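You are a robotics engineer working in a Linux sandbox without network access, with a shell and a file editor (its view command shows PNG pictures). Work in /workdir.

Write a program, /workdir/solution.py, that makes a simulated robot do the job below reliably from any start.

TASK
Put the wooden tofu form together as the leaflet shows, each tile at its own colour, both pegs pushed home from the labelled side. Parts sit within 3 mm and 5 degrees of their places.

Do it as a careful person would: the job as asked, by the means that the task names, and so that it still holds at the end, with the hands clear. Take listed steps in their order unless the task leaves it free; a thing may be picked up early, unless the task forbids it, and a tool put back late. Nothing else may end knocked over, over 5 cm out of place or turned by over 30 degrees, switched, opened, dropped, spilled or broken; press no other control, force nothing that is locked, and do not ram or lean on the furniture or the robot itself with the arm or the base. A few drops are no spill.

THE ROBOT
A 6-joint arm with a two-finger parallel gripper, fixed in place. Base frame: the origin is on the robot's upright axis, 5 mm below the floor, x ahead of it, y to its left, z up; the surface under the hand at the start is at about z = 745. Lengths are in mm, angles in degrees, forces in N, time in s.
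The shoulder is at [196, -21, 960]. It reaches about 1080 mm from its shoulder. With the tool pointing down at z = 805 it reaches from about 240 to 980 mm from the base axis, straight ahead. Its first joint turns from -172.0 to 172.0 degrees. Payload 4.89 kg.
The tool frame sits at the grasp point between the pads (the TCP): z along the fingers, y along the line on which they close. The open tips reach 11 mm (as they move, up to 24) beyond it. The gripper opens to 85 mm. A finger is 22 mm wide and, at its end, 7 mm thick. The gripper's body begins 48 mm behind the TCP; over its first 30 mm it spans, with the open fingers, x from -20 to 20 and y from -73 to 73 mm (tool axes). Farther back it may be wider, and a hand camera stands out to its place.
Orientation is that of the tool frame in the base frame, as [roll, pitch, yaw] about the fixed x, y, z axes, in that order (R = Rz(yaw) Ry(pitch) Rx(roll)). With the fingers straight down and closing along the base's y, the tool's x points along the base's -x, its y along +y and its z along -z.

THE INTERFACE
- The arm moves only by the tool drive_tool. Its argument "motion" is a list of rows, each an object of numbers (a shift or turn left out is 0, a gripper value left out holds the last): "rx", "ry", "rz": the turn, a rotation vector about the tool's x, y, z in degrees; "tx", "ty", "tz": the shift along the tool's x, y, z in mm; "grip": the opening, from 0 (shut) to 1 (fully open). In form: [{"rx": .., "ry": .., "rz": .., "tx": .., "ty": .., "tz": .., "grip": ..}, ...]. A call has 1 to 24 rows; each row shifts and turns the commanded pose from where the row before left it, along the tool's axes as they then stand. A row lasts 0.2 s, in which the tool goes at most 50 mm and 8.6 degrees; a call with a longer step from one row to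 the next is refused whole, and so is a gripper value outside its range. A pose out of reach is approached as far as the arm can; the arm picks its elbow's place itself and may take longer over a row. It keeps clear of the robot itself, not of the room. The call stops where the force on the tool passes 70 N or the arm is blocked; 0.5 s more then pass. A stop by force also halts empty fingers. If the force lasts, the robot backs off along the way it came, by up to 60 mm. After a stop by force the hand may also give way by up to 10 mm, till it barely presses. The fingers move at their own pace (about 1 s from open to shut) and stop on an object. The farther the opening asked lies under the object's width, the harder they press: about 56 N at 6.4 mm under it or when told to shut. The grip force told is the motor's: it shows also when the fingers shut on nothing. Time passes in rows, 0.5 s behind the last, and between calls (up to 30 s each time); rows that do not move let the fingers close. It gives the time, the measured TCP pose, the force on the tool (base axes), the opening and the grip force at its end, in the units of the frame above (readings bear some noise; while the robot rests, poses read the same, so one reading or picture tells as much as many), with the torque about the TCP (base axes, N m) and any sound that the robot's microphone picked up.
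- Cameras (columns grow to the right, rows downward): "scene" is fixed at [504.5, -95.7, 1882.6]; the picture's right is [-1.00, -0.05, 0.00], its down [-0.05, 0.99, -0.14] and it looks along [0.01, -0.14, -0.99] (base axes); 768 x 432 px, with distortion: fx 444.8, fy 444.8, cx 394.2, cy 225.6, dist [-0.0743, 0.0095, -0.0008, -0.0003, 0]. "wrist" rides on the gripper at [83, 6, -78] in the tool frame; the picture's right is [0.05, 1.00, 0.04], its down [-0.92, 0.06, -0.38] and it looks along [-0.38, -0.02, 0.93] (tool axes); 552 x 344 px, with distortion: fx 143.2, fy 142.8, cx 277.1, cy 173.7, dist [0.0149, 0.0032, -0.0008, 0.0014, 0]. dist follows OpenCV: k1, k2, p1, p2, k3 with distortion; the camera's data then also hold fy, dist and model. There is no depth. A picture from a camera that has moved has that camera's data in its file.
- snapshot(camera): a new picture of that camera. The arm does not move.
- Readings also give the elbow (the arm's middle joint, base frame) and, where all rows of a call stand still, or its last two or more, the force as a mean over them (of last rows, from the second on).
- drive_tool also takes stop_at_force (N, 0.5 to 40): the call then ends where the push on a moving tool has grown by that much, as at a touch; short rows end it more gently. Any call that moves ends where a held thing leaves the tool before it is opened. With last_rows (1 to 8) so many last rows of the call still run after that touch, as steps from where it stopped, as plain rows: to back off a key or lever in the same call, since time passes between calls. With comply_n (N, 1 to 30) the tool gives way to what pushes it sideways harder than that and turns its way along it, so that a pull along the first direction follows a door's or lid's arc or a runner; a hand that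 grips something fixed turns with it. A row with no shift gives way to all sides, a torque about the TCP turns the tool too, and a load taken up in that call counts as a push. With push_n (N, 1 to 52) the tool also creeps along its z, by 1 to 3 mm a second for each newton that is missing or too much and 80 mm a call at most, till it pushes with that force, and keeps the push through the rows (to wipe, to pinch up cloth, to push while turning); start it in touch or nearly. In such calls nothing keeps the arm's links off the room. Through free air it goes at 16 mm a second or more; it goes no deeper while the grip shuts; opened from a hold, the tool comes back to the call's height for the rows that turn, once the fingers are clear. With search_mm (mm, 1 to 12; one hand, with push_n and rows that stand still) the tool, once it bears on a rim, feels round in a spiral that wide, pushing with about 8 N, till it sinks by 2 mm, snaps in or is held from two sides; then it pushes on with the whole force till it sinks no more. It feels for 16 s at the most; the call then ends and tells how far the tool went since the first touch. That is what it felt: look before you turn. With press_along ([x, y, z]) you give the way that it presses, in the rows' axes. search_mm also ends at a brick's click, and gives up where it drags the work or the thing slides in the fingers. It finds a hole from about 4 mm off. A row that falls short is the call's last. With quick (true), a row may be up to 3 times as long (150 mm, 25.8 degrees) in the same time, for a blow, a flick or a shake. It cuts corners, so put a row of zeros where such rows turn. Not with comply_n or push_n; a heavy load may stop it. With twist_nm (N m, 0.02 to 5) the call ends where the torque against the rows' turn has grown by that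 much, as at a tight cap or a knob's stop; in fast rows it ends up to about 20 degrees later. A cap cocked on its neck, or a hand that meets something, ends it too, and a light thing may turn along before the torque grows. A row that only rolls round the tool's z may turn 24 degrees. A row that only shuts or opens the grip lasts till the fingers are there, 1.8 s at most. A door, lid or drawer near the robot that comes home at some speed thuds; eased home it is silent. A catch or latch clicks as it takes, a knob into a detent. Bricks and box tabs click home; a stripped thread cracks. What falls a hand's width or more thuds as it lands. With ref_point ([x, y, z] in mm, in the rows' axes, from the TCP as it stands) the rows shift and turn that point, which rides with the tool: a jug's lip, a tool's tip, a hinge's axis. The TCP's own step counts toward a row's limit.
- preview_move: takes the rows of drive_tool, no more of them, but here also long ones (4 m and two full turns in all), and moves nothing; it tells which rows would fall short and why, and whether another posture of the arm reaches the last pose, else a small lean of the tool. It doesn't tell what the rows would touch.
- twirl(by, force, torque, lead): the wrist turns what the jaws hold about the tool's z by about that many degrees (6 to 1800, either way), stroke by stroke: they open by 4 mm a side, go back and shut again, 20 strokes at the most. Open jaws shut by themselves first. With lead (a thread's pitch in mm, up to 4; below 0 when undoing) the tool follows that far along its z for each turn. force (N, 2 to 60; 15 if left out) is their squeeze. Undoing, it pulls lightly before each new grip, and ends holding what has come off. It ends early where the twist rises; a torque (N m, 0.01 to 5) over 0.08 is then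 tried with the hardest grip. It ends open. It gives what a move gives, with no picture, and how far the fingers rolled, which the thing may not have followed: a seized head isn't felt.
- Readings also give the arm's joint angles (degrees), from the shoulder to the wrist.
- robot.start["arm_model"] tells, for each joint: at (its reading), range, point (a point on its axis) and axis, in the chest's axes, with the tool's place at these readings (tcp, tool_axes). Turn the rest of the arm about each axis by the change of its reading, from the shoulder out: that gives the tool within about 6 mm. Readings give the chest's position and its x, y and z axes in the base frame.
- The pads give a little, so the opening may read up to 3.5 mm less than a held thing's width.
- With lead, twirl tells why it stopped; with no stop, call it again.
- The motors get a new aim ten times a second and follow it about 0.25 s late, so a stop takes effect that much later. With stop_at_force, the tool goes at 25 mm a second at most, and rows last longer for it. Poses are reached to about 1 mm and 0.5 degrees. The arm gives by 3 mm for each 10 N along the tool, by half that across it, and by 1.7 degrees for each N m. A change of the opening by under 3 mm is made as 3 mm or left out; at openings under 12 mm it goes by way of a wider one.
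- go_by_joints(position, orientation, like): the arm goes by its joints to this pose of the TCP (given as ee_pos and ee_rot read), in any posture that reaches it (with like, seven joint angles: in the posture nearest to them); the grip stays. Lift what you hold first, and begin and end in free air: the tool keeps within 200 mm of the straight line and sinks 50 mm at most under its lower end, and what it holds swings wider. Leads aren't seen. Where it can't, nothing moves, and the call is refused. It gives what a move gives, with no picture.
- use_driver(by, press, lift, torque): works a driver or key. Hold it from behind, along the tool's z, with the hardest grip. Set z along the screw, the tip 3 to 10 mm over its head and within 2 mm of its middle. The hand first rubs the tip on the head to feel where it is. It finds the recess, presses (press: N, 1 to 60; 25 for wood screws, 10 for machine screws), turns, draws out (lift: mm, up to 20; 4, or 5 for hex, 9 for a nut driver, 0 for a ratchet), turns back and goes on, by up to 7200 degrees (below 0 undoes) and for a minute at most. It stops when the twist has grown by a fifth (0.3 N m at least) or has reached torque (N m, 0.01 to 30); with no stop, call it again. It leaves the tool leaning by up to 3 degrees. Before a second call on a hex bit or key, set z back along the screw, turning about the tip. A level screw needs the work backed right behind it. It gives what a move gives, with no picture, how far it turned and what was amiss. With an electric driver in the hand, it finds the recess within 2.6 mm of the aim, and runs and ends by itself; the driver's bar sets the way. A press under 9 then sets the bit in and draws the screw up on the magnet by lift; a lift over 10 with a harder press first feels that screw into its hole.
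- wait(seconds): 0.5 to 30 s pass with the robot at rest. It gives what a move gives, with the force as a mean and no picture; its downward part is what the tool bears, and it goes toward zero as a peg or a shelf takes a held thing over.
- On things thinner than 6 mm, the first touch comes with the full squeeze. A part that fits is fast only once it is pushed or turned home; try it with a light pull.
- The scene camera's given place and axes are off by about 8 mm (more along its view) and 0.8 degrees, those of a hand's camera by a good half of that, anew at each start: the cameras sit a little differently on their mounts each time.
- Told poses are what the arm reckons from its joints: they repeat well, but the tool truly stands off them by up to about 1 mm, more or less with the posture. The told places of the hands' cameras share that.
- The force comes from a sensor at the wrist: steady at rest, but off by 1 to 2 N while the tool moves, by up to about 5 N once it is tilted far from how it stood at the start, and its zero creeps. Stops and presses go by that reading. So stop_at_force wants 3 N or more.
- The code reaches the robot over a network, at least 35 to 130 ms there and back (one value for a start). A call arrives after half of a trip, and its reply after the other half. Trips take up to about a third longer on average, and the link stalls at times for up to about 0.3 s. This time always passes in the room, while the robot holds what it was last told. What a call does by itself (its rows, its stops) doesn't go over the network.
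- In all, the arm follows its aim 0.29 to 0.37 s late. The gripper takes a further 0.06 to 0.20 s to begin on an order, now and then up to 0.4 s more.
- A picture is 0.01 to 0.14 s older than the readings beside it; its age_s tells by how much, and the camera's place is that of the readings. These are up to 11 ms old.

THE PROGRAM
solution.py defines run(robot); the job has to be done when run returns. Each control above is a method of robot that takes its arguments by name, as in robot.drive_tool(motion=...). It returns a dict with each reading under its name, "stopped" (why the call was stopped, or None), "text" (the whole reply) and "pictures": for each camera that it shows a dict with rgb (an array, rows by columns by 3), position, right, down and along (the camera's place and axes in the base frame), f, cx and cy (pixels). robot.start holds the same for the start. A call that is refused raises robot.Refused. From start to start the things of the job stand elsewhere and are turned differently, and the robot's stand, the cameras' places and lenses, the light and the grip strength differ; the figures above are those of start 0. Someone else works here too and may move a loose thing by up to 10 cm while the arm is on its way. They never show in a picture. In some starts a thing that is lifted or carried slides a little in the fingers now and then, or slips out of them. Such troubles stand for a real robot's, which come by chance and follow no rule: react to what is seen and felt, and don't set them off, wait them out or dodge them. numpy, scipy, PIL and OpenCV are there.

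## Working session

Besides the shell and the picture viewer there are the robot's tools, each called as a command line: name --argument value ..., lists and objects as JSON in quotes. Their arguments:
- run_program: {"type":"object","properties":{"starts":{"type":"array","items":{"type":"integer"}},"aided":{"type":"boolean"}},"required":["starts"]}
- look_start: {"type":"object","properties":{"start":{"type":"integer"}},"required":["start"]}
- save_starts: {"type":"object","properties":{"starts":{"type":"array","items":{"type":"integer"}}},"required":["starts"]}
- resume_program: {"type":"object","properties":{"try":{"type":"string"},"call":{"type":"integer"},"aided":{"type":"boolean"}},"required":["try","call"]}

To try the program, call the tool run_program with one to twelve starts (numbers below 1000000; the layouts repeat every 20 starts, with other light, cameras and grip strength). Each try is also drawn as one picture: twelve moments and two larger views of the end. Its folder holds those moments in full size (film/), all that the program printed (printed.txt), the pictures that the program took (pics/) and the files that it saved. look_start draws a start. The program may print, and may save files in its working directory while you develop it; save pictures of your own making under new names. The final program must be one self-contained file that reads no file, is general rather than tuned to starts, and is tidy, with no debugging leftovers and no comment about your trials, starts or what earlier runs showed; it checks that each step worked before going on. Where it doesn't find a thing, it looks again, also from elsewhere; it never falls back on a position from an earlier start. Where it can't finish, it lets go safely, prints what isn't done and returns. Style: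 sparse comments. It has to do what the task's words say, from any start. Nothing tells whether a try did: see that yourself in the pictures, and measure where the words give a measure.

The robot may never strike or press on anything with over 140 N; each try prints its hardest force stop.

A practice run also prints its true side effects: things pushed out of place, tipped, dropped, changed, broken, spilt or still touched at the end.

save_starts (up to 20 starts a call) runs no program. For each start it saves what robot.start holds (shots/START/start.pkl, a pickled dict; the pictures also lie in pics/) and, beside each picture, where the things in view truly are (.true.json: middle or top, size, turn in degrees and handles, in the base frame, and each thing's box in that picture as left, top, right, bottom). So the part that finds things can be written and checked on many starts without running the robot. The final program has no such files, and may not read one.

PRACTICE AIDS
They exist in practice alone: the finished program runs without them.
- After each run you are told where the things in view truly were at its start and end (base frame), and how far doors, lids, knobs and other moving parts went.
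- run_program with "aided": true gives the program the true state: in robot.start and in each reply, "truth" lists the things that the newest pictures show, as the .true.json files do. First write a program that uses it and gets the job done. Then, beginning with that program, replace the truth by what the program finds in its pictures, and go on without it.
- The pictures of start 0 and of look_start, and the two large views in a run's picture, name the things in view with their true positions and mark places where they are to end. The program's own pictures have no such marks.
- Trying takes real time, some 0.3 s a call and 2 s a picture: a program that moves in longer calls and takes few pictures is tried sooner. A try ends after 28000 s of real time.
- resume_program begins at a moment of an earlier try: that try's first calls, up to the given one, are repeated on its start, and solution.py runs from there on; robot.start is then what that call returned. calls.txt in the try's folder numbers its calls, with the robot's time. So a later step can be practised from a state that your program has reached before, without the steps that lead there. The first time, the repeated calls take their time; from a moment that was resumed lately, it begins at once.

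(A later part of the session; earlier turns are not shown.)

```bash
cd /workdir && cat src/d_arm.py src/e_bench.py
```

```text
# ---------------------------------------------------------------- arm


class Setback(Exception):
    """A step went wrong and has to be taken up again."""


def rows_along(path):
    return [dict(zip(("tx", "ty", "tz", "rx", "ry", "rz"), unscrew(inv(a) @ b).round(4).tolist()))
            for a, b in zip(path, path[1:])]


def apart(a, b):
    """The distance between two poses, with a degree counted as a millimetre."""
    return norm(unscrew(inv(a) @ b))


class Arm:
    """Moves the tool to poses in the base frame, and takes pictures."""

    def __init__(self, robot):
        self.robot = robot
        self.read(robot.start)
        self.aim = self.tool
        self.lens = Lens()
        self.mounts = [inv(self.tool) @ told_pose(robot.start["pictures"]["wrist"])]
        self.mount = self.mounts[0]
        model = robot.start["arm_model"]
        joint, axis = np.array(model["point"]), np.array(model["axis"])
        flat = joint - np.outer((joint - joint[0]) @ axis[1], axis[1])
        along = np.array(model["tool_axes"])[2]
        self.shoulder = joint[0] + robot.start["chest position"]
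        self.span = norm(flat[3] - flat[1]) + norm(flat[4] - flat[3])
        self.hand_length = (model["tcp"] - joint[5]) @ along
        wrist = model["tcp"] - along * self.hand_length
        self.side_offset = (wrist - joint[0]) @ axis[1]
        self.wrist_offset = norm(wrist - joint[5])

    def read(self, reply):
        self.reply = reply
        self.tool = pose(Rotation.from_euler("xyz", reply["ee_rot"], degrees=True).as_matrix(), reply["ee_pos"])
        self.gap = reply["finger_gap"]
        self.force = np.array(reply.get("mean force", reply["contact_force"]))
        self.torque = np.array(reply["ft_torque"])

    def posture(self, T):
        """The arm's heading, its spare reach and the last joint's roll at a tool pose."""
        wrist = apply(T, -Z * self.hand_length) - self.shoulder
        way = heading(wrist) - np.degrees(np.arcsin(self.side_offset / max(norm(wrist[:2]), 150)))
        left = turn(Z * way)[:3, 1]
        out = unit(np.cross(T[:3, 2], left))
        spare = self.span - norm(wrist - left * self.side_offset - out * self.wrist_offset)
        return way, spare, heading([-T[:3, 0] @ out, -T[:3, 1] @ out])

    def wrist_points(self, T):
        """Points on the underside of the wrist's links at a tool pose."""
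        left = turn(Z * self.posture(T)[0])[:3, 1]
        out = unit(np.cross(T[:3, 2], left))
        a, b = (v.reshape(-1, 1) for v in np.meshgrid(np.linspace(-0.5, 1.8, 14), np.linspace(-0.5, 1.5, 12)))
        return apply(T, -Z * self.hand_length) - a * out * self.wrist_offset - b * left * self.side_offset - Z * 60

    def reaches(self, T):
        _, left_over, roll = self.posture(T)
        inner = min(norm((apply(T, -Z * d) - self.shoulder)[:2]) for d in (0, self.hand_length))
        return left_over > 8 and abs(roll) < 168 and inner > 270

    def within_reach(self, T):
        inward = unit((self.shoulder - T[:3, 3]) * [1, 1, 0])
        for _ in range(40):
            if self.posture(T)[1] > 12:
                break
            T = shift(inward * 8) @ T
        return T

    def line(self, a, b, step=45):
        move = unscrew(inv(a) @ b)
        n = int(max(norm(move[:3]) / step, norm(move[3:]) / min(8, step))) + 1
        return [a @ screw(move * i / n) for i in range(1, n + 1)]

    def arc(self, a, b, step=45, turn_step=8):
        """Poses from a to b that turn the hand the way round that its last joint allows."""
        ends = []
        for T in (a, b):
            lean = swing(-Z, T[:3, 2])
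            way = self.posture(T)[0]
            yaw = heading(-(turn(-lean) @ T)[:3, 0])
            ends.append(np.r_[T[:3, 3], lean, way + wrap(yaw - way)])
        d = ends[1] - ends[0]
        n = int(max(norm(d[:3]) / step, (norm(d[3:6]) + abs(d[6])) / turn_step)) + 1
        return [shift(v[:3]) @ turn(v[3:6]) @ turn(Z * v[6]) @ DOWN for v in np.linspace(*ends, n + 1)[1:]]

    def can_follow(self, path):
        """Asks the robot whether it could go through the poses."""
        try:
            return "short by" not in self.robot.preview_move(motion=rows_along([self.aim] + path))["text"]
        except self.robot.Refused:
            return True

    def follow(self, path, gap=None, **options):
        """Drives through the poses. Returns why the arm stopped short, or None."""
        path = list(path) + [path[-1]]
        while path:
            path[:1] = self.line(self.aim, path[0], 48)
            leg, path = [self.aim] + path[:24], path[24:]
            rows = rows_along(leg)
            if gap is not None:
                rows[0]["grip"] = float(np.clip(gap / OPEN, 0, 1))
            self.read(self.robot.drive_tool(motion=rows, **options))
            stopped = self.reply["stopped"]
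            self.aim = leg[-1]
            if stopped:
                fine = [T for a, b in zip(leg, leg[1:]) for T in [a] + self.line(a, b, 0.4)]
                self.aim = min(fine, key=lambda T: norm((T - self.tool) * [100, 100, 100, 1]))
                self.aim = pose(self.aim[:3, :3], self.tool[:3, 3])
            if apart(self.aim, self.tool) > 3 and (stopped or norm(self.force) < 6):
                self.aim = self.tool
            if stopped:
                return stopped
        if not options and norm(self.force) < 3:
            self.aim = self.aim @ screw(0.25 * unscrew(inv(self.aim) @ self.tool))
        return None

    def move(self, T, step=45, **options):
        return self.follow(self.line(self.aim, T, step), **options)

    def align(self, T, point, way=-Z):
        """Nudges the tool till, seen along way, a point on it is where the pose T has it.

        The arm goes in steps of about 1 mm and half a degree, so the last fraction is made up by leaning.
        """
        across = np.eye(3) - np.outer(way, way)
        for n in range(6):
            error = across @ (apply(self.tool, point) - apply(T, point))
            turned = unscrew(self.tool @ inv(T))[3:]
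            lean = 0.5 * unit(np.cross(error, way))
            if abs(turned @ way) > 0.32:
                nudge = np.r_[0, 0, 0, -way * (turned @ way)]
            elif norm(error) < 0.22 + 0.05 * n:
                break
            elif norm(error) < 0.55 and norm(across @ turned + lean) < 0.85:
                nudge = np.r_[0, 0, 0, lean]
            else:
                nudge = -np.r_[error, 0.4 * across @ turned]
            self.aim = about(T[:3, 3], screw(-nudge)) @ self.aim
            self.move(T, stop_at_force=8)

    def go_by_joints(self, T):
        """Goes to a pose in a posture like the one that the arm began in."""
        like = [float(self.posture(T)[0]), *self.robot.start["joint angles"][1:6], 0]
        turns = Rotation.from_matrix(T[:3, :3]).as_euler("xyz", degrees=True)
        self.read(self.robot.go_by_joints(position=T[:3, 3].tolist(), orientation=turns.tolist(), like=like))
        self.aim = self.tool

    def grip(self, gap):
        self.read(self.robot.drive_tool(motion=[{"grip": float(np.clip(gap / OPEN, 0, 1))}, {}, {}]))

    def rest(self, rows=3):
        self.read(self.robot.drive_tool(motion=[{}] * rows))

    def facing(self, point, distance, way, dip):
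        """The tool pose from which the camera sees a point along a heading, dip degrees downward."""
        ray = (self.mount @ turn(X * 4))[:3, 2]
        T = turn(Z * way) @ turn(Y * (dip - 90 + np.degrees(np.arctan2(-ray[0], ray[2])))) @ DOWN
        return shift(point - apply(T, self.mount[:3, 3] + ray * distance)) @ T

    def picture(self):
        data = self.robot.snapshot(camera="wrist")["pictures"]["wrist"]
        self.mounts.append(inv(self.tool) @ told_pose(data))
        first = self.mounts[0]
        self.mount = first @ screw(np.median([unscrew(inv(first) @ m) for m in self.mounts[:30]], 0))
        return View(data, self.lens, told_pose(data) @ inv(self.mount), self.gap)


# ---------------------------------------------------------------- the bench

KIT = ([("bar", None, 1), ("side", None, 2), ("cross", None, 4), ("block", None, 3), ("peg", None, 2)]
       + [("tile", colour, 1) for colour in TILE_COLOURS])
TABLE_ABOUT = 745.0
TRAVEL = 160.0


class Missing(Setback):
    pass


def note(*words):
    pass


def alike(a, b):
    return a.kind == b.kind and a.colour == b.colour


class Bench:
    """Knows where things are, and takes the hand about among them."""

    def __init__(self, robot):
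        self.arm = Arm(robot)
        self.table = TABLE_ABOUT
        self.base = self.ground = self.held = self.lost = None
        self.width = 0.0
        self.loose, self.slots, self.bad_spots, self.shapes = [], [], [], {}

    @property
    def scale(self):
        return self.base.shape.scale

    def form(self):
        return [self.base] + [s.part.at(self.base.T @ s.seat) for s in self.slots if s.filled] if self.base else []

    def bodies(self, but=None):
        return self.form() + [b for b in self.loose if b is not but]

    def on_form(self, part):
        return (abs(apply(inv(self.base.T), part.centre)) < self.base.shape.size / 2)[:2].all()

    def carried(self, tool):
        return [self.held.at(tool @ self.held.T)] if self.held else []

    def raised(self, T):
        """The pose above T at which the hand and its load pass over everything."""
        lowest = min([apply(T, hand_points(20))[:, 2].min()] + [b.foot for b in self.carried(T)])
        return self.arm.within_reach(shift(Z * max(0, self.table + TRAVEL - lowest)) @ T)

    def drive(self, path, **options):
        stopped = self.arm.follow(path, **options)
        if self.held and stopped and "as much as was asked" not in stopped:
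            note("stopped:", stopped)
            self.arm.rest()
        if self.held and self.arm.gap < self.width - 5:
            self.held, self.lost = None, self.arm.tool[:3, 3]
            raise Setback("it slipped out of the fingers")
        return stopped

    def move(self, T, step=45, **options):
        return self.drive(self.arm.line(self.arm.aim, T, step), **options)

    def travel(self, T, gap=None):
        """Up, and across at travel height till above T. Tells whether the arm got there."""
        arm = self.arm
        here, there = self.raised(arm.aim), self.raised(T)
        if self.drive(arm.line(arm.aim, here, 25) + arm.arc(here, there, 35 if self.held else 45)):
            raise Setback("the arm was stopped on its way")
        if gap is not None and abs(gap - arm.gap) > 1:
            arm.grip(gap)
        return apart(arm.tool, there) < 8

    def go(self, T, gap=None):
        """Travels, and comes down while feeling for anything in the way."""
        if self.travel(T, gap) and self.move(T, 20, stop_at_force=6):
            raise Setback("the hand met something on its way down")
        if apart(self.arm.tool, T) > 4:
            raise Setback("the arm doesn't reach there")

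    def can_visit(self, T):
        here = self.raised(self.arm.aim)
        way = [here, *self.arm.arc(here, self.raised(T), 400, 70)]
        return self.arm.can_follow(way + [T] + way[::-1])

    def unfold(self):
        """Frees an arm whose straight way back to the base is barred by the robot's own body."""
        T = self.raised(shift(self.base.centre) @ turn(Z * heading(self.base.centre - self.arm.shoulder)) @ DOWN)
        if not self.can_visit(T):
            note("  unfold")
            self.move(self.raised(self.arm.aim), 25)
            self.arm.go_by_joints(shift(Z * 60) @ T)

    def look(self, point, distance, way, dip):
        """A picture of a point from travel height or above; way is measured from the arm's heading."""
        T = self.arm.facing(point, distance, heading(point - self.arm.shoulder) + way, dip)
        self.travel(T, None if self.held else OPEN)
        return self.arm.picture()

    def look_round(self, point, count=2, distance=230):
        side = 90 if wrap(heading(-self.arm.aim[:3, 0]) - heading(point - self.arm.shoulder)) > 0 else -90
        outward = unit((point - self.arm.shoulder) * [1, 1, 0])
        across = np.cross(Z, outward) * np.sign(side)
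        spots = [(-85, 0, 70), (60, 30, 85), (0, -90, 75), (-30, 100, 88)]
        return [self.look(point + a * outward + b * across, distance, side, dip) for a, b, dip in spots[:count]]

    def on_table(self, way, radius):
        return np.r_[self.arm.shoulder[:2], self.table] + turn(Z * way)[:3, 0] * radius

    def sweep(self, middle, again=0):
        """Pictures of the whole work area, from other places each time."""
        way = heading(middle - self.arm.shoulder)
        spots = [(480, a) for a in range(-60, 55, 22)] + [(760, a) for a in range(40, -50, -17)]
        return [self.look(self.on_table(way + a, r + (0, -90, 50)[again % 3]), 340, 90 if again % 2 else -90, 86)
                for r, a in spots]

    def find_base(self):
        """Finds the base, and on it measures the kit's scale and the hand camera's true place."""
        arm = self.arm
        scene = View(arm.robot.start["pictures"]["scene"], Lens())
        scene.lens.learn([scene])
        hint = detect_base([scene], arm.shoulder, 1000, self.table, (1.0,))
        start = heading(arm.tool[:3, 3] - arm.shoulder)
        ways = [heading(hint.centre - arm.shoulder)] if hint and hint.score > 0.9 else []
        ways += [start / 2, start / 2 - 45, start / 2 + 45] * 3
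        for _ in range(9):
            way = ways.pop(0)
            views = [self.look(self.on_table(way + a, r), 360, -90, 86)
                     for r, a in ((500, -22), (500, 0), (500, 22), (720, 12), (720, -12))]
            arm.lens.learn(views)
            base = detect_base(views, arm.shoulder, 1000, self.table, (0.94, 1.0, 1.06))
            note("base", way, hint and hint.score, base and base.score)
            if not base or base.score < 1.3:
                continue
            ways.insert(0, heading(base.centre - arm.shoulder))
            close = [self.look(apply(base.T, [x, 0, 40]), distance, turned, dip) for x, distance, turned, dip in
                     ((-50, 230, -150, 70), (50, 260, -85, 55), (-60, 230, -10, 85), (0, 270, 0, 50),
                      (-40, 260, 70, 55), (50, 230, 140, 70))]
            views = self.sweep(base.centre)
            arm.lens.learn(views)
            base = fit(base, close, FLAT * [1, 1, 3, 1, 1, 1], coarse=(14, 10, 6, 4, 3), calibrate=True)
            far = [v for v in best_views(base.centre, views, 6) if match(base, [v]) > 0.3]
            base = fit(base, close + far, FLAT, fine=(3, 2, 2, 1.5), calibrate=True)
            note("calibrated", base.score, len(far), base.shape.scale * 290, base.foot, unscrew(arm.lens.fix), ways[0])
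            if base.score > 0.7 and len(far) > 2 and match(base, close[-1:]) > 0.6:
                self.base, self.table = base, base.foot
                self.shapes = {kind: Shape(kind, self.scale) for kind in DRAWINGS}
                return views + close
            arm.lens.fix = np.eye(4)
        raise Setback("the base was not found")

    def take_stock(self, plan, heights=(0, TRAY, 2 * TRAY)):
        """Adds the parts that the plan's views show and that aren't surely accounted for."""
        floors = self.table + np.multiply(heights, self.scale)
        for fallen, least in ((False, 0.8), (True, 0.62)):
            for kind, colour, count in KIT:
                model = Body(self.shapes[kind], np.eye(4), colour)
                count -= sum(alike(b, model) for b in self.form() + self.carried(np.eye(4)))
                sure = [b for b in self.loose if b.score > 0.74]
                missing = count - sum(alike(b, model) for b in sure)
                if missing > 0:
                    new = detect(plan, model, floors, missing, self.form() + sure, fallen, least)
                    self.loose = [b for b in self.loose if not overlaps(b, [n for n in new if n.score > b.score])]
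                    self.loose += [b for b in new if not overlaps(b, self.loose)]
                    for extra in sorted((b for b in self.loose if alike(b, model)), key=lambda b: -b.score)[count:]:
                        if extra.score < 0.55:
                            self.loose.remove(extra)
                    note("stock", fallen, *[w for b in new for w in (b.kind, b.score, b.up, b)]) if new and (fallen or len(plan.views) < 9) else 0

    def review(self, views, spot, heights=(0, TRAY, 2 * TRAY)):
        """Brings what is known of the parts round a spot up to date."""
        for body in sorted(self.loose, key=lambda b: norm(b.centre - spot)):
            distance = norm(body.centre - spot)
            if distance < 110 + body.shape.size[0] / 2 and (distance < 1 or in_sight(body, views, self.bodies(body)) > 0.6):
                seen = refine_any_way(body, views, self.bodies(body))
                body.score = seen.score
                if seen.score > 0.6:
                    body.T = seen.T
                elif seen.score < 0.35:
                    self.loose.remove(body)
        self.take_stock(Plan(views, spot, 280), heights)

    def refit_base(self, views):
        """Follows the base's small shifts. False if it isn't about where it was."""
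        others = self.form()[1:] + self.loose + self.carried(views[-1].tool)
        spread = [10, 10, 0.3, 0.02, 0.02, 5]
        fits = [fit(self.base, views, spread, others, coarse) for coarse in ((), (6, 4), (18, 12, 8, 5, 3))]
        base = max(fits, key=lambda b: agreement(b, views, others) - 0.01 * norm(b.centre - self.base.centre) ** 0.5)
        note("  base", base.score, agreement(base, views, others), unscrew(inv(self.base.T) @ base.T)[[0, 1, 2, 5]])
        found = base.score > 0.55 and agreement(base, views, others) > 0.52
        if found:
            self.base = base
        return found

    def find_base_again(self):
        """Looks for a base that has been moved, with whatever is on it."""
        old = self.base
        for distance in (300, 360, 260):
            views = self.look_round(old.centre, 4, distance)
            plan = Plan(views, old.centre, 330, cell=4.0)
            for colour in ("warm", "dark"):
                for guess in plan.guesses(Body(old.shape, np.eye(4), colour), self.table, 3):
                    flipped = guess.T[:3, 0] @ old.T[:3, 0] < 0
                    self.base = old.at(guess.T @ turn(Z * 180 * flipped))
                    self.refit_base(views)
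                    if self.refit_base(views):
                        return
        self.base = old
        raise Setback("the base was not found again")

    def find_part(self, model, ease):
        """The easiest loose part like the model, seen afresh, and the views of it."""
        sweeps = 0
        for _ in range(8):
            choice = [b for b in self.loose if alike(b, model) and b.score > 0.6]
            if self.lost is not None:
                spot, self.lost = np.r_[self.lost[:2], self.table + 20], None
                views = self.look_round(spot, 4, 280)
                on_form = norm(spot - self.base.centre) < 260
                if on_form:
                    self.refit_base(views)
                self.review(views, spot, (0, 8, 16) + (26, 38, 52, 70, 90, 106) * int(on_form))
            elif choice:
                part = max(choice, key=ease)
                views = self.look_round(part.centre)
                self.review(views, part.centre)
                note("  seen", part.score, part.up, part.tilt, part.foot - self.table, part)
                if part in self.loose:
                    if part.score > 0.68:
                        return part, views
                    part.score = min(part.score, 0.5)
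            else:
                sweeps += 1
                self.take_stock(Plan(self.sweep(self.base.centre, sweeps), self.base.centre, 750))
                if sweeps == 2:
                    self.lost = self.base.centre
        raise Missing("it was not found")

    def free_spot(self, part):
        """A bare place on the table for a part, with room for the hand round it."""
        middle = heading(self.base.centre - self.arm.shoulder)
        spots = np.array([self.on_table(middle + a, r) for a in range(-60, 61, 2) for r in range(460, 801, 20)])
        things = np.concatenate([apply(b.T, b.shape.skin[::7]) for b in self.bodies(part)])
        room = np.minimum(self.ground.room(spots), norm(spots[:, None, :2] - things[:, :2], axis=2).min(1))
        room -= sum(30 * (norm(spots - bad, axis=1) < 90) for bad in self.bad_spots)
        needed = part.shape.size.max() / 2 + 60
        return spots[np.argmax(np.minimum(room, needed) + 0.1 * np.minimum(room, 160) - 0.05 * norm(spots - part.centre, axis=1))]
```

```bash
cd /workdir && cat src/a_geom.py src/b_shapes.py; cat dev/t8.py dev/story.sh dev/final.py dev/ed.py
```

```text
"""Assembles the wooden tofu form: sides, tiles, cross boards, press blocks, bar, pegs.

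Lengths are in mm and angles in degrees. Poses are 4 x 4 matrices.
"""
import collections
import functools
import itertools

import cv2
import numpy as np
from numpy.linalg import inv, norm
from scipy.spatial.transform import Rotation

# ---------------------------------------------------------------- geometry

X, Y, Z = np.eye(3)
DOWN = np.diag([-1.0, 1.0, -1.0, 1.0])


def pose(axes, place):
    T = np.eye(4)
    T[:3, :3], T[:3, 3] = axes, place
    return T


def shift(v):
    return pose(np.eye(3), v)


def turn(v):
    return pose(cv2.Rodrigues(np.radians(np.asarray(v, float)))[0], 0)


def screw(v):
    return shift(v[:3]) @ turn(v[3:6])


def unscrew(T):
    return np.r_[T[:3, 3], Rotation.from_matrix(T[:3, :3]).as_rotvec(degrees=True)]


def apply(T, points):
    return np.asarray(points) @ T[:3, :3].T + T[:3, 3]


def unit(v):
    return v / np.maximum(norm(v, axis=-1, keepdims=True), 1e-9)


def heading(v):
    return np.degrees(np.arctan2(v[1], v[0]))


def angle(a, b):
    return np.degrees(np.arctan2(norm(np.cross(a, b)), a @ b))


def wrap(a, period=360):
    return (a + period / 2) % period - period / 2


def swing(a, b):
    """The shortest rotation vector that takes direction a to direction b."""
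    return unit(np.cross(a, b)) * angle(a, b)


def about(point, T):
    return shift(point) @ T @ shift(-np.asarray(point))


def box(length, width, z0, z1, x=0, y=0):
    return [[x - length / 2, y - width / 2, z0], [x + length / 2, y + width / 2, z1]]


def corners(boxes):
    return np.array([c for b in boxes for c in itertools.product(*np.transpose(b))])


def skin(boxes, step):
    """Points on the faces of boxes."""
    found = []
    for lo, hi in boxes:
        lines = [np.linspace(a, b, int((b - a) / step) + 2) for a, b in zip(lo, hi)]
        grid = np.stack(np.meshgrid(*lines), -1).reshape(-1, 3)
        found.append(grid[((grid == lo) | (grid == hi)).any(1)])
    return np.concatenate(found)


def box_distance(points, boxes):
    """Signed distance from each point to the nearest box."""
    d = np.maximum(boxes[:, 0] - points[:, None], points[:, None] - boxes[:, 1])
    return (norm(np.maximum(d, 0), axis=2) + np.minimum(d.max(2), 0)).min(1)


def first_hit(eye, points, boxes):
    """Where the rays from the eye through the points first meet a box; 1 is at the point."""
    d = points - eye
    d = 1 / np.where(abs(d) < 1e-9, 1e-9, d)
    near, far = 0.0, np.inf
    for k in range(3):
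        a = np.outer(d[:, k], boxes[:, 0, k] + 0.05 - eye[k])
        b = np.outer(d[:, k], boxes[:, 1, k] - 0.05 - eye[k])
        near, far = np.maximum(near, np.minimum(a, b)), np.minimum(far, np.maximum(a, b))
    return np.where(near < far, near, np.inf).min(1)


# ---------------------------------------------------------------- shapes

OPEN = 85.0
TRAY = 8.0
RIBS = (-90, -30, 30, 90)
CELLS = (-60, 0, 60)
POSTS = (-128, 128)
TILE_COLOURS = ("green", "yellow", "red")

# Solids and cut-outs at the kit's nominal size; the scale of the kit at hand is measured.
DRAWINGS = {
    "base": ([box(290, 140, 0, 20)] + [box(290, 34.5, 0, 26, y=y) for y in (-52.75, 52.75)]
             + [box(34.5, 140, 0, 26, x) for x in (-127.75, 127.75)]
             + [box(10, 49, 0, 26, x) for x in RIBS] + [box(22, 16, 0, 130, x) for x in POSTS],
             [box(10, 16, 106.2, 116.3, x) for x in POSTS]),
    "side": ([box(220, 10, 0, 50)], [box(11, 10, 28, 50, x) for x in RIBS]),
    "cross": ([box(100, 10, 0, 44)], [box(11, 10, 0, 22.5, x) for x in (-30, 30)]),
    "tile": ([box(48.5, 48.5, 0, 12)], []),
    "block": ([box(48.5, 48.5, 0, 22), box(18, 18, 0, 58)], []),
    "bar": ([box(300, 36, 0, 16)], [box(23, 17, 0, 16, x) for x in POSTS]),
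    "peg": ([box(16, 18, 0, 18, y=-19), box(9, 50, 0, 9, y=-3), box(4.4, 6, 0, 9, y=25)], []),
}
PERIOD = {"base": 180, "side": 180, "cross": 180, "tile": 90, "block": 90, "bar": 180, "peg": 360}
WOOD = {"base": "dark", "side": "light", "cross": "light", "block": "dark", "bar": "light", "peg": "black"}


def voxels(solids, cuts):
    boxes = np.array(solids + cuts, float)
    lines = [np.unique(boxes[:, :, k]) for k in range(3)]
    middles = np.stack(np.meshgrid(*[(a[1:] + a[:-1]) / 2 for a in lines], indexing="ij"), -1)[..., None, :]
    inside = ((middles > boxes[:, 0]) & (middles < boxes[:, 1])).all(-1)
    return lines, inside[..., :len(solids)].any(-1) & ~inside[..., len(solids):].any(-1)


def cover(lines, full):
    """A few boxes that together fill the voxels."""
    left, boxes = full.copy(), []
    while left.any():
        lo = np.argwhere(left)[0]
        hi = lo + 1
        for k, step in enumerate(np.eye(3, dtype=int)):
            while hi[k] < full.shape[k] and full[tuple(map(slice, lo, hi + step))].all():
                hi = hi + step
        left[tuple(map(slice, lo, hi))] = False
        boxes.append([[lines[k][end[k]] for k in range(3)] for end in (lo, hi)])
    return np.array(boxes)


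def creases(lines, full):
    """The voxels' edges, as (start, end, normal of one face, normal of the other, convex)."""
    edges = []
    for k in range(3):
        i, j = [a for a in range(3) if a != k]
        cells = np.pad(np.moveaxis(full, k, 2), 1).astype(int)
        quad = np.stack([cells[:-1, :-1], cells[:-1, 1:], cells[1:, :-1], cells[1:, 1:]], -1)
        code = (quad @ [1, 2, 4, 8]) * (quad.sum(-1) % 2)
        for a, b in np.argwhere(code.any(2)):
            stops = np.flatnonzero(np.diff(code[a, b]))
            for first, last in zip(stops, stops[1:]):
                q = quad[a, b, last]
                if q.sum() % 2:
                    ends = np.zeros((2, 3))
                    ends[:, i], ends[:, j], ends[:, k] = lines[i][a], lines[j][b], lines[k][[first, last]]
                    edges.append((*ends, np.eye(3)[i] * (q @ [1, 1, -1, -1]), np.eye(3)[j] * (q @ [1, -1, 1, -1]),
                                  q.sum() == 1))
    return edges


def label_edges():
    frame = np.array([[-20, -70, 26.1], [-20, -55.8, 26.1], [20, -55.8, 26.1], [20, -70, 26.1]])
    return [(a + X * x, b + X * x, Z, np.cross(unit(b - a), Z) - Z, False) for x in CELLS for a, b in zip(frame, frame[1:])]


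def tapered(edges):
    """Gives the peg its pointed tip."""
    kept = [e for e in edges if e[0][1] != 22]
    return kept + [(np.array([4.5 * s, 22, z]), np.array([2.2 * s, 28, z]), unit(np.array([6 * s, 2.3, 0])), up, True)
                   for s in (-1, 1) for z, up in ((0, -Z), (9, Z))]


class Shape:
    """A part's boxes and sample points on its edges and faces."""

    def __init__(self, kind, scale):
        self.kind, self.scale = kind, scale
        grid = voxels(*DRAWINGS[kind])
        self.solids = np.array(DRAWINGS[kind][0], float) * scale
        self.boxes = cover(*grid) * scale
        self.corners = corners(self.solids)
        self.size = np.ptp(self.corners, axis=0)
        self.centre = Z * (26 * scale if kind == "base" else self.size[2] / 2)
        self.skin = skin(self.boxes, 7)
        edges = creases(*grid) + (label_edges() if kind == "base" else [])
        bevel = {"side": 0, "bar": 0.05, "cross": 0.1, "tile": 0.3, "block": 0.3, "peg": 0.35}.get(kind, 0.2)
        rows = []
        for number, (a, b, one, other, convex) in enumerate(tapered(edges) if kind == "peg" else edges):
            step = np.clip(norm(b - a) / 20, 1.7, 5)
            for p in np.linspace(a, b, max(4, int(norm(b - a) / step) + 1))[1:-1]:
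                rows.append(np.r_[p * scale, unit(b - a), one, other, convex, number])
        rows = np.array(rows)
        self.sharp, self.along, self.one, self.other = np.split(rows[:, :12], 4, 1)
        self.convex, self.edge = rows[:, 12] > 0, rows[:, 13]
        self.painted = (self.one * self.other).sum(1) < -0.5
        self.points = self.sharp - (self.one + self.other) * self.convex[:, None] * bevel


class Body:
    """A part at a pose."""

    def __init__(self, shape, T, colour=None):
        self.shape, self.T = shape, T
        self.kind = shape.kind
        self.colour = colour or WOOD[shape.kind]
        self.score = self.merit = 0.0
        self.relief_below = np.inf

    def at(self, T):
        twin = Body(self.shape, T, self.colour)
        twin.relief_below = self.relief_below
        return twin

    def turned(self, v):
        return self.at(self.T @ about(self.shape.centre, turn(v)))

    @property
    def centre(self):
        return apply(self.T, self.shape.centre)

    @property
    def foot(self):
        return apply(self.T, self.shape.corners)[:, 2].min()

    @property
    def top(self):
        return apply(self.T, self.shape.corners)[:, 2].max()

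    @property
    def up(self):
        """The part's own axis that points most nearly upward."""
        row = self.T[2, :3]
        return np.sign(row) * (np.arange(3) == abs(row).argmax())

    @property
    def tilt(self):
        return angle(self.up, self.T[2, :3])

    def levelled(self):
        return self.at(about(self.centre, turn(swing(self.T[:3, :3] @ self.up, Z))) @ self.T)

    def distance(self, points):
        """The least distance to the points, negative inside; 40 if they are farther than that."""
        local = apply(inv(self.T), points)
        near = (abs(local - Z * self.shape.size[2] / 2) < self.shape.size / 2 + 40).all(1)
        return min(40.0, box_distance(local[near], self.shape.boxes).min()) if near.any() else 40.0


def tip_reach(gap):
    """How far the finger tips reach beyond the TCP."""
    return 24.3 - 57 + np.sqrt(57 ** 2 - (gap / 2 - 5) ** 2)


def finger_boxes(gap):
    inner, tip = gap / 2, tip_reach(gap)
    knuckle = inner + 32
    one = [(11, inner, inner + 7.5, tip - 38, tip), (8, inner, inner + 12, tip - 38, tip - 9),
           (8, inner, inner + 16, tip - 38, tip - 18), (11, inner, inner + 23, tip - 38, tip - 30),
           (14, inner, knuckle, tip - 70, tip - 44), (14, 0, max(knuckle, knuckle / 2 + 35), -75, tip - 68),
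           (14, 0, 69, -85, -64), (20, min(inner, 0.6 * inner + 3), inner + 14, -36, tip - 38),
           (20, min(inner, 6), inner + 14, -48, -36), (20, 0, inner + 14, -80, -48)]
    return np.array([np.sort([[-x, s * y0, z0], [x, s * y1, z1]], 0) for x, y0, y1, z0, z1 in one for s in (-1, 1)])


PALM = skin(np.array([box(76, 86, -160, -58), box(114, 56, -160, -83), box(50, 60, -125, -68, x=80),
                      box(90, 90, -300, -160)], float), 12)


@functools.lru_cache(64)
def hand_points(gap):
    boxes = finger_boxes(gap)
    return np.r_[skin(boxes[:4], 4), skin(boxes[4:], 9), PALM]


# planner-only regrasp chains
exec(open('/workdir/dev/off.py').read())
r=np.random.default_rng(1)
for run in sys.argv[1:]:
    V=load(run)[:23];j=offline(run,47);g=Ground(Plan(V[5:23],j.base.centre,750),j.table,j.scale,j.arm.shoulder);del V
    out=[]
    for kind,fall in (('tile',X*180),('cross',X*90),('side',X*90),('block',X*90),('peg',Y*90),('peg',Y*180),('bar',X*90)):
        j=offline(run,47);j.ground=g
        if kind=='side':
            for s in j.slots: s.filled=False
        p=Body(j.shapes[kind],turn(Z*r.uniform(0,360))@turn(fall),'red' if kind=='tile' else None)
        p.T=shift(j.base.centre+np.r_[r.uniform(-250,250,2),0])@p.T
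        p.T=shift(j.free_spot(p)-np.r_[p.centre[:2],p.foot])@p.T;j.loose.append(p);chain=[];t=time.time()
        for n in range(6):
            spot=j.free_spot(p);d=j.choose(p,j.ways_to_turn(p,spot))
            if not d or d.cost>12 and norm(p.centre-spot)<90: j.bad_spots.append(spot)
            chain.append(f'{d.cost:.0f}' if d else '-')
            if d:
                p.T=d.goal
                if p.T[2,2]>.6: break
        else: chain.append('FAIL')
        out.append(kind+' '+','.join(chain))
    print(run,' | '.join(out),round(time.time()-t),flush=True)
# story.sh RUN from_s to_s
awk -v a=$2 -v b=$3 '{t=$1+0} t>=a&&t<=b' /workdir/runs/$1/notes.txt | grep -E "DROP|PRINT|detour|  plan|  seen|put down|stock|stopped|relief${4:+|$4}" | sed -e 's/\[vs truth//; s/-0\. /0 /g; s/0\. /0 /g; s/  */ /g' | cut -c1-${W:-130}
import sys,pickle,glob,numpy as np
np.set_printoptions(suppress=True,precision=1,linewidth=200)
for r in sorted(glob.glob(f'/workdir/runs/{sys.argv[1]}*')):
    d=pickle.load(open(r+'/log.pkl','rb'));s=d['log'][-1]['bodies'][0][3]
    seats={'side':[(0,y,45) for y in(30,-30)],'tile':[(x,0,26) for x in(-60,0,60)],'cross':[(x,0,48) for x in(-90,-30,30,90)],'block':[(x,0,61) for x in(-60,0,60)],'press bar':[(0,0,98)],'peg':[(x,2,115.5) for x in(-128,128)]}
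    res={}
    for l in d['log']:
        tr=l['truth'] or [];b=[t for t in tr if t['name']=='mould base']
        if not b: continue
        b=b[0];a=np.radians(b['yaw']);R=np.array([[np.cos(a),np.sin(a),0],[-np.sin(a),np.cos(a),0],[0,0,1]])
        for t in tr:
            for k,S in seats.items():
                if k in t['name'] and 'mould tile' not in t['name']:
                    p=R@(np.array(t['centre'])-b['centre'])+[0,0,65*s]
                    for q in S:
                        if np.linalg.norm(p-np.array(q)*s)<15: res[k,q]=(p-np.array(q)*s,t['tilt'],(t['yaw']-b['yaw']+45)%90-45)
    print(r.split('/')[-1],len(res),' '.join(f"{k[-4:]} {max([np.linalg.norm(v[0]) for kk,v in res.items() if kk[0]==k],default=-1):.1f}/{max([np.hypot(v[1],v[2]) for kk,v in res.items() if kk[0]==k],default=-1):.1f}" for k in seats),*[v[0] for kk,v in res.items() if kk[0]=='peg'])
def sub(f,a,b):
    import glob
    f=glob.glob(f'/workdir/src/{f}*')[0] if '/' not in f else f
    s=open(f).read(); assert s.count(a)==1,(f,s.count(a),a); open(f,'w').write(s.replace(a,b))
```

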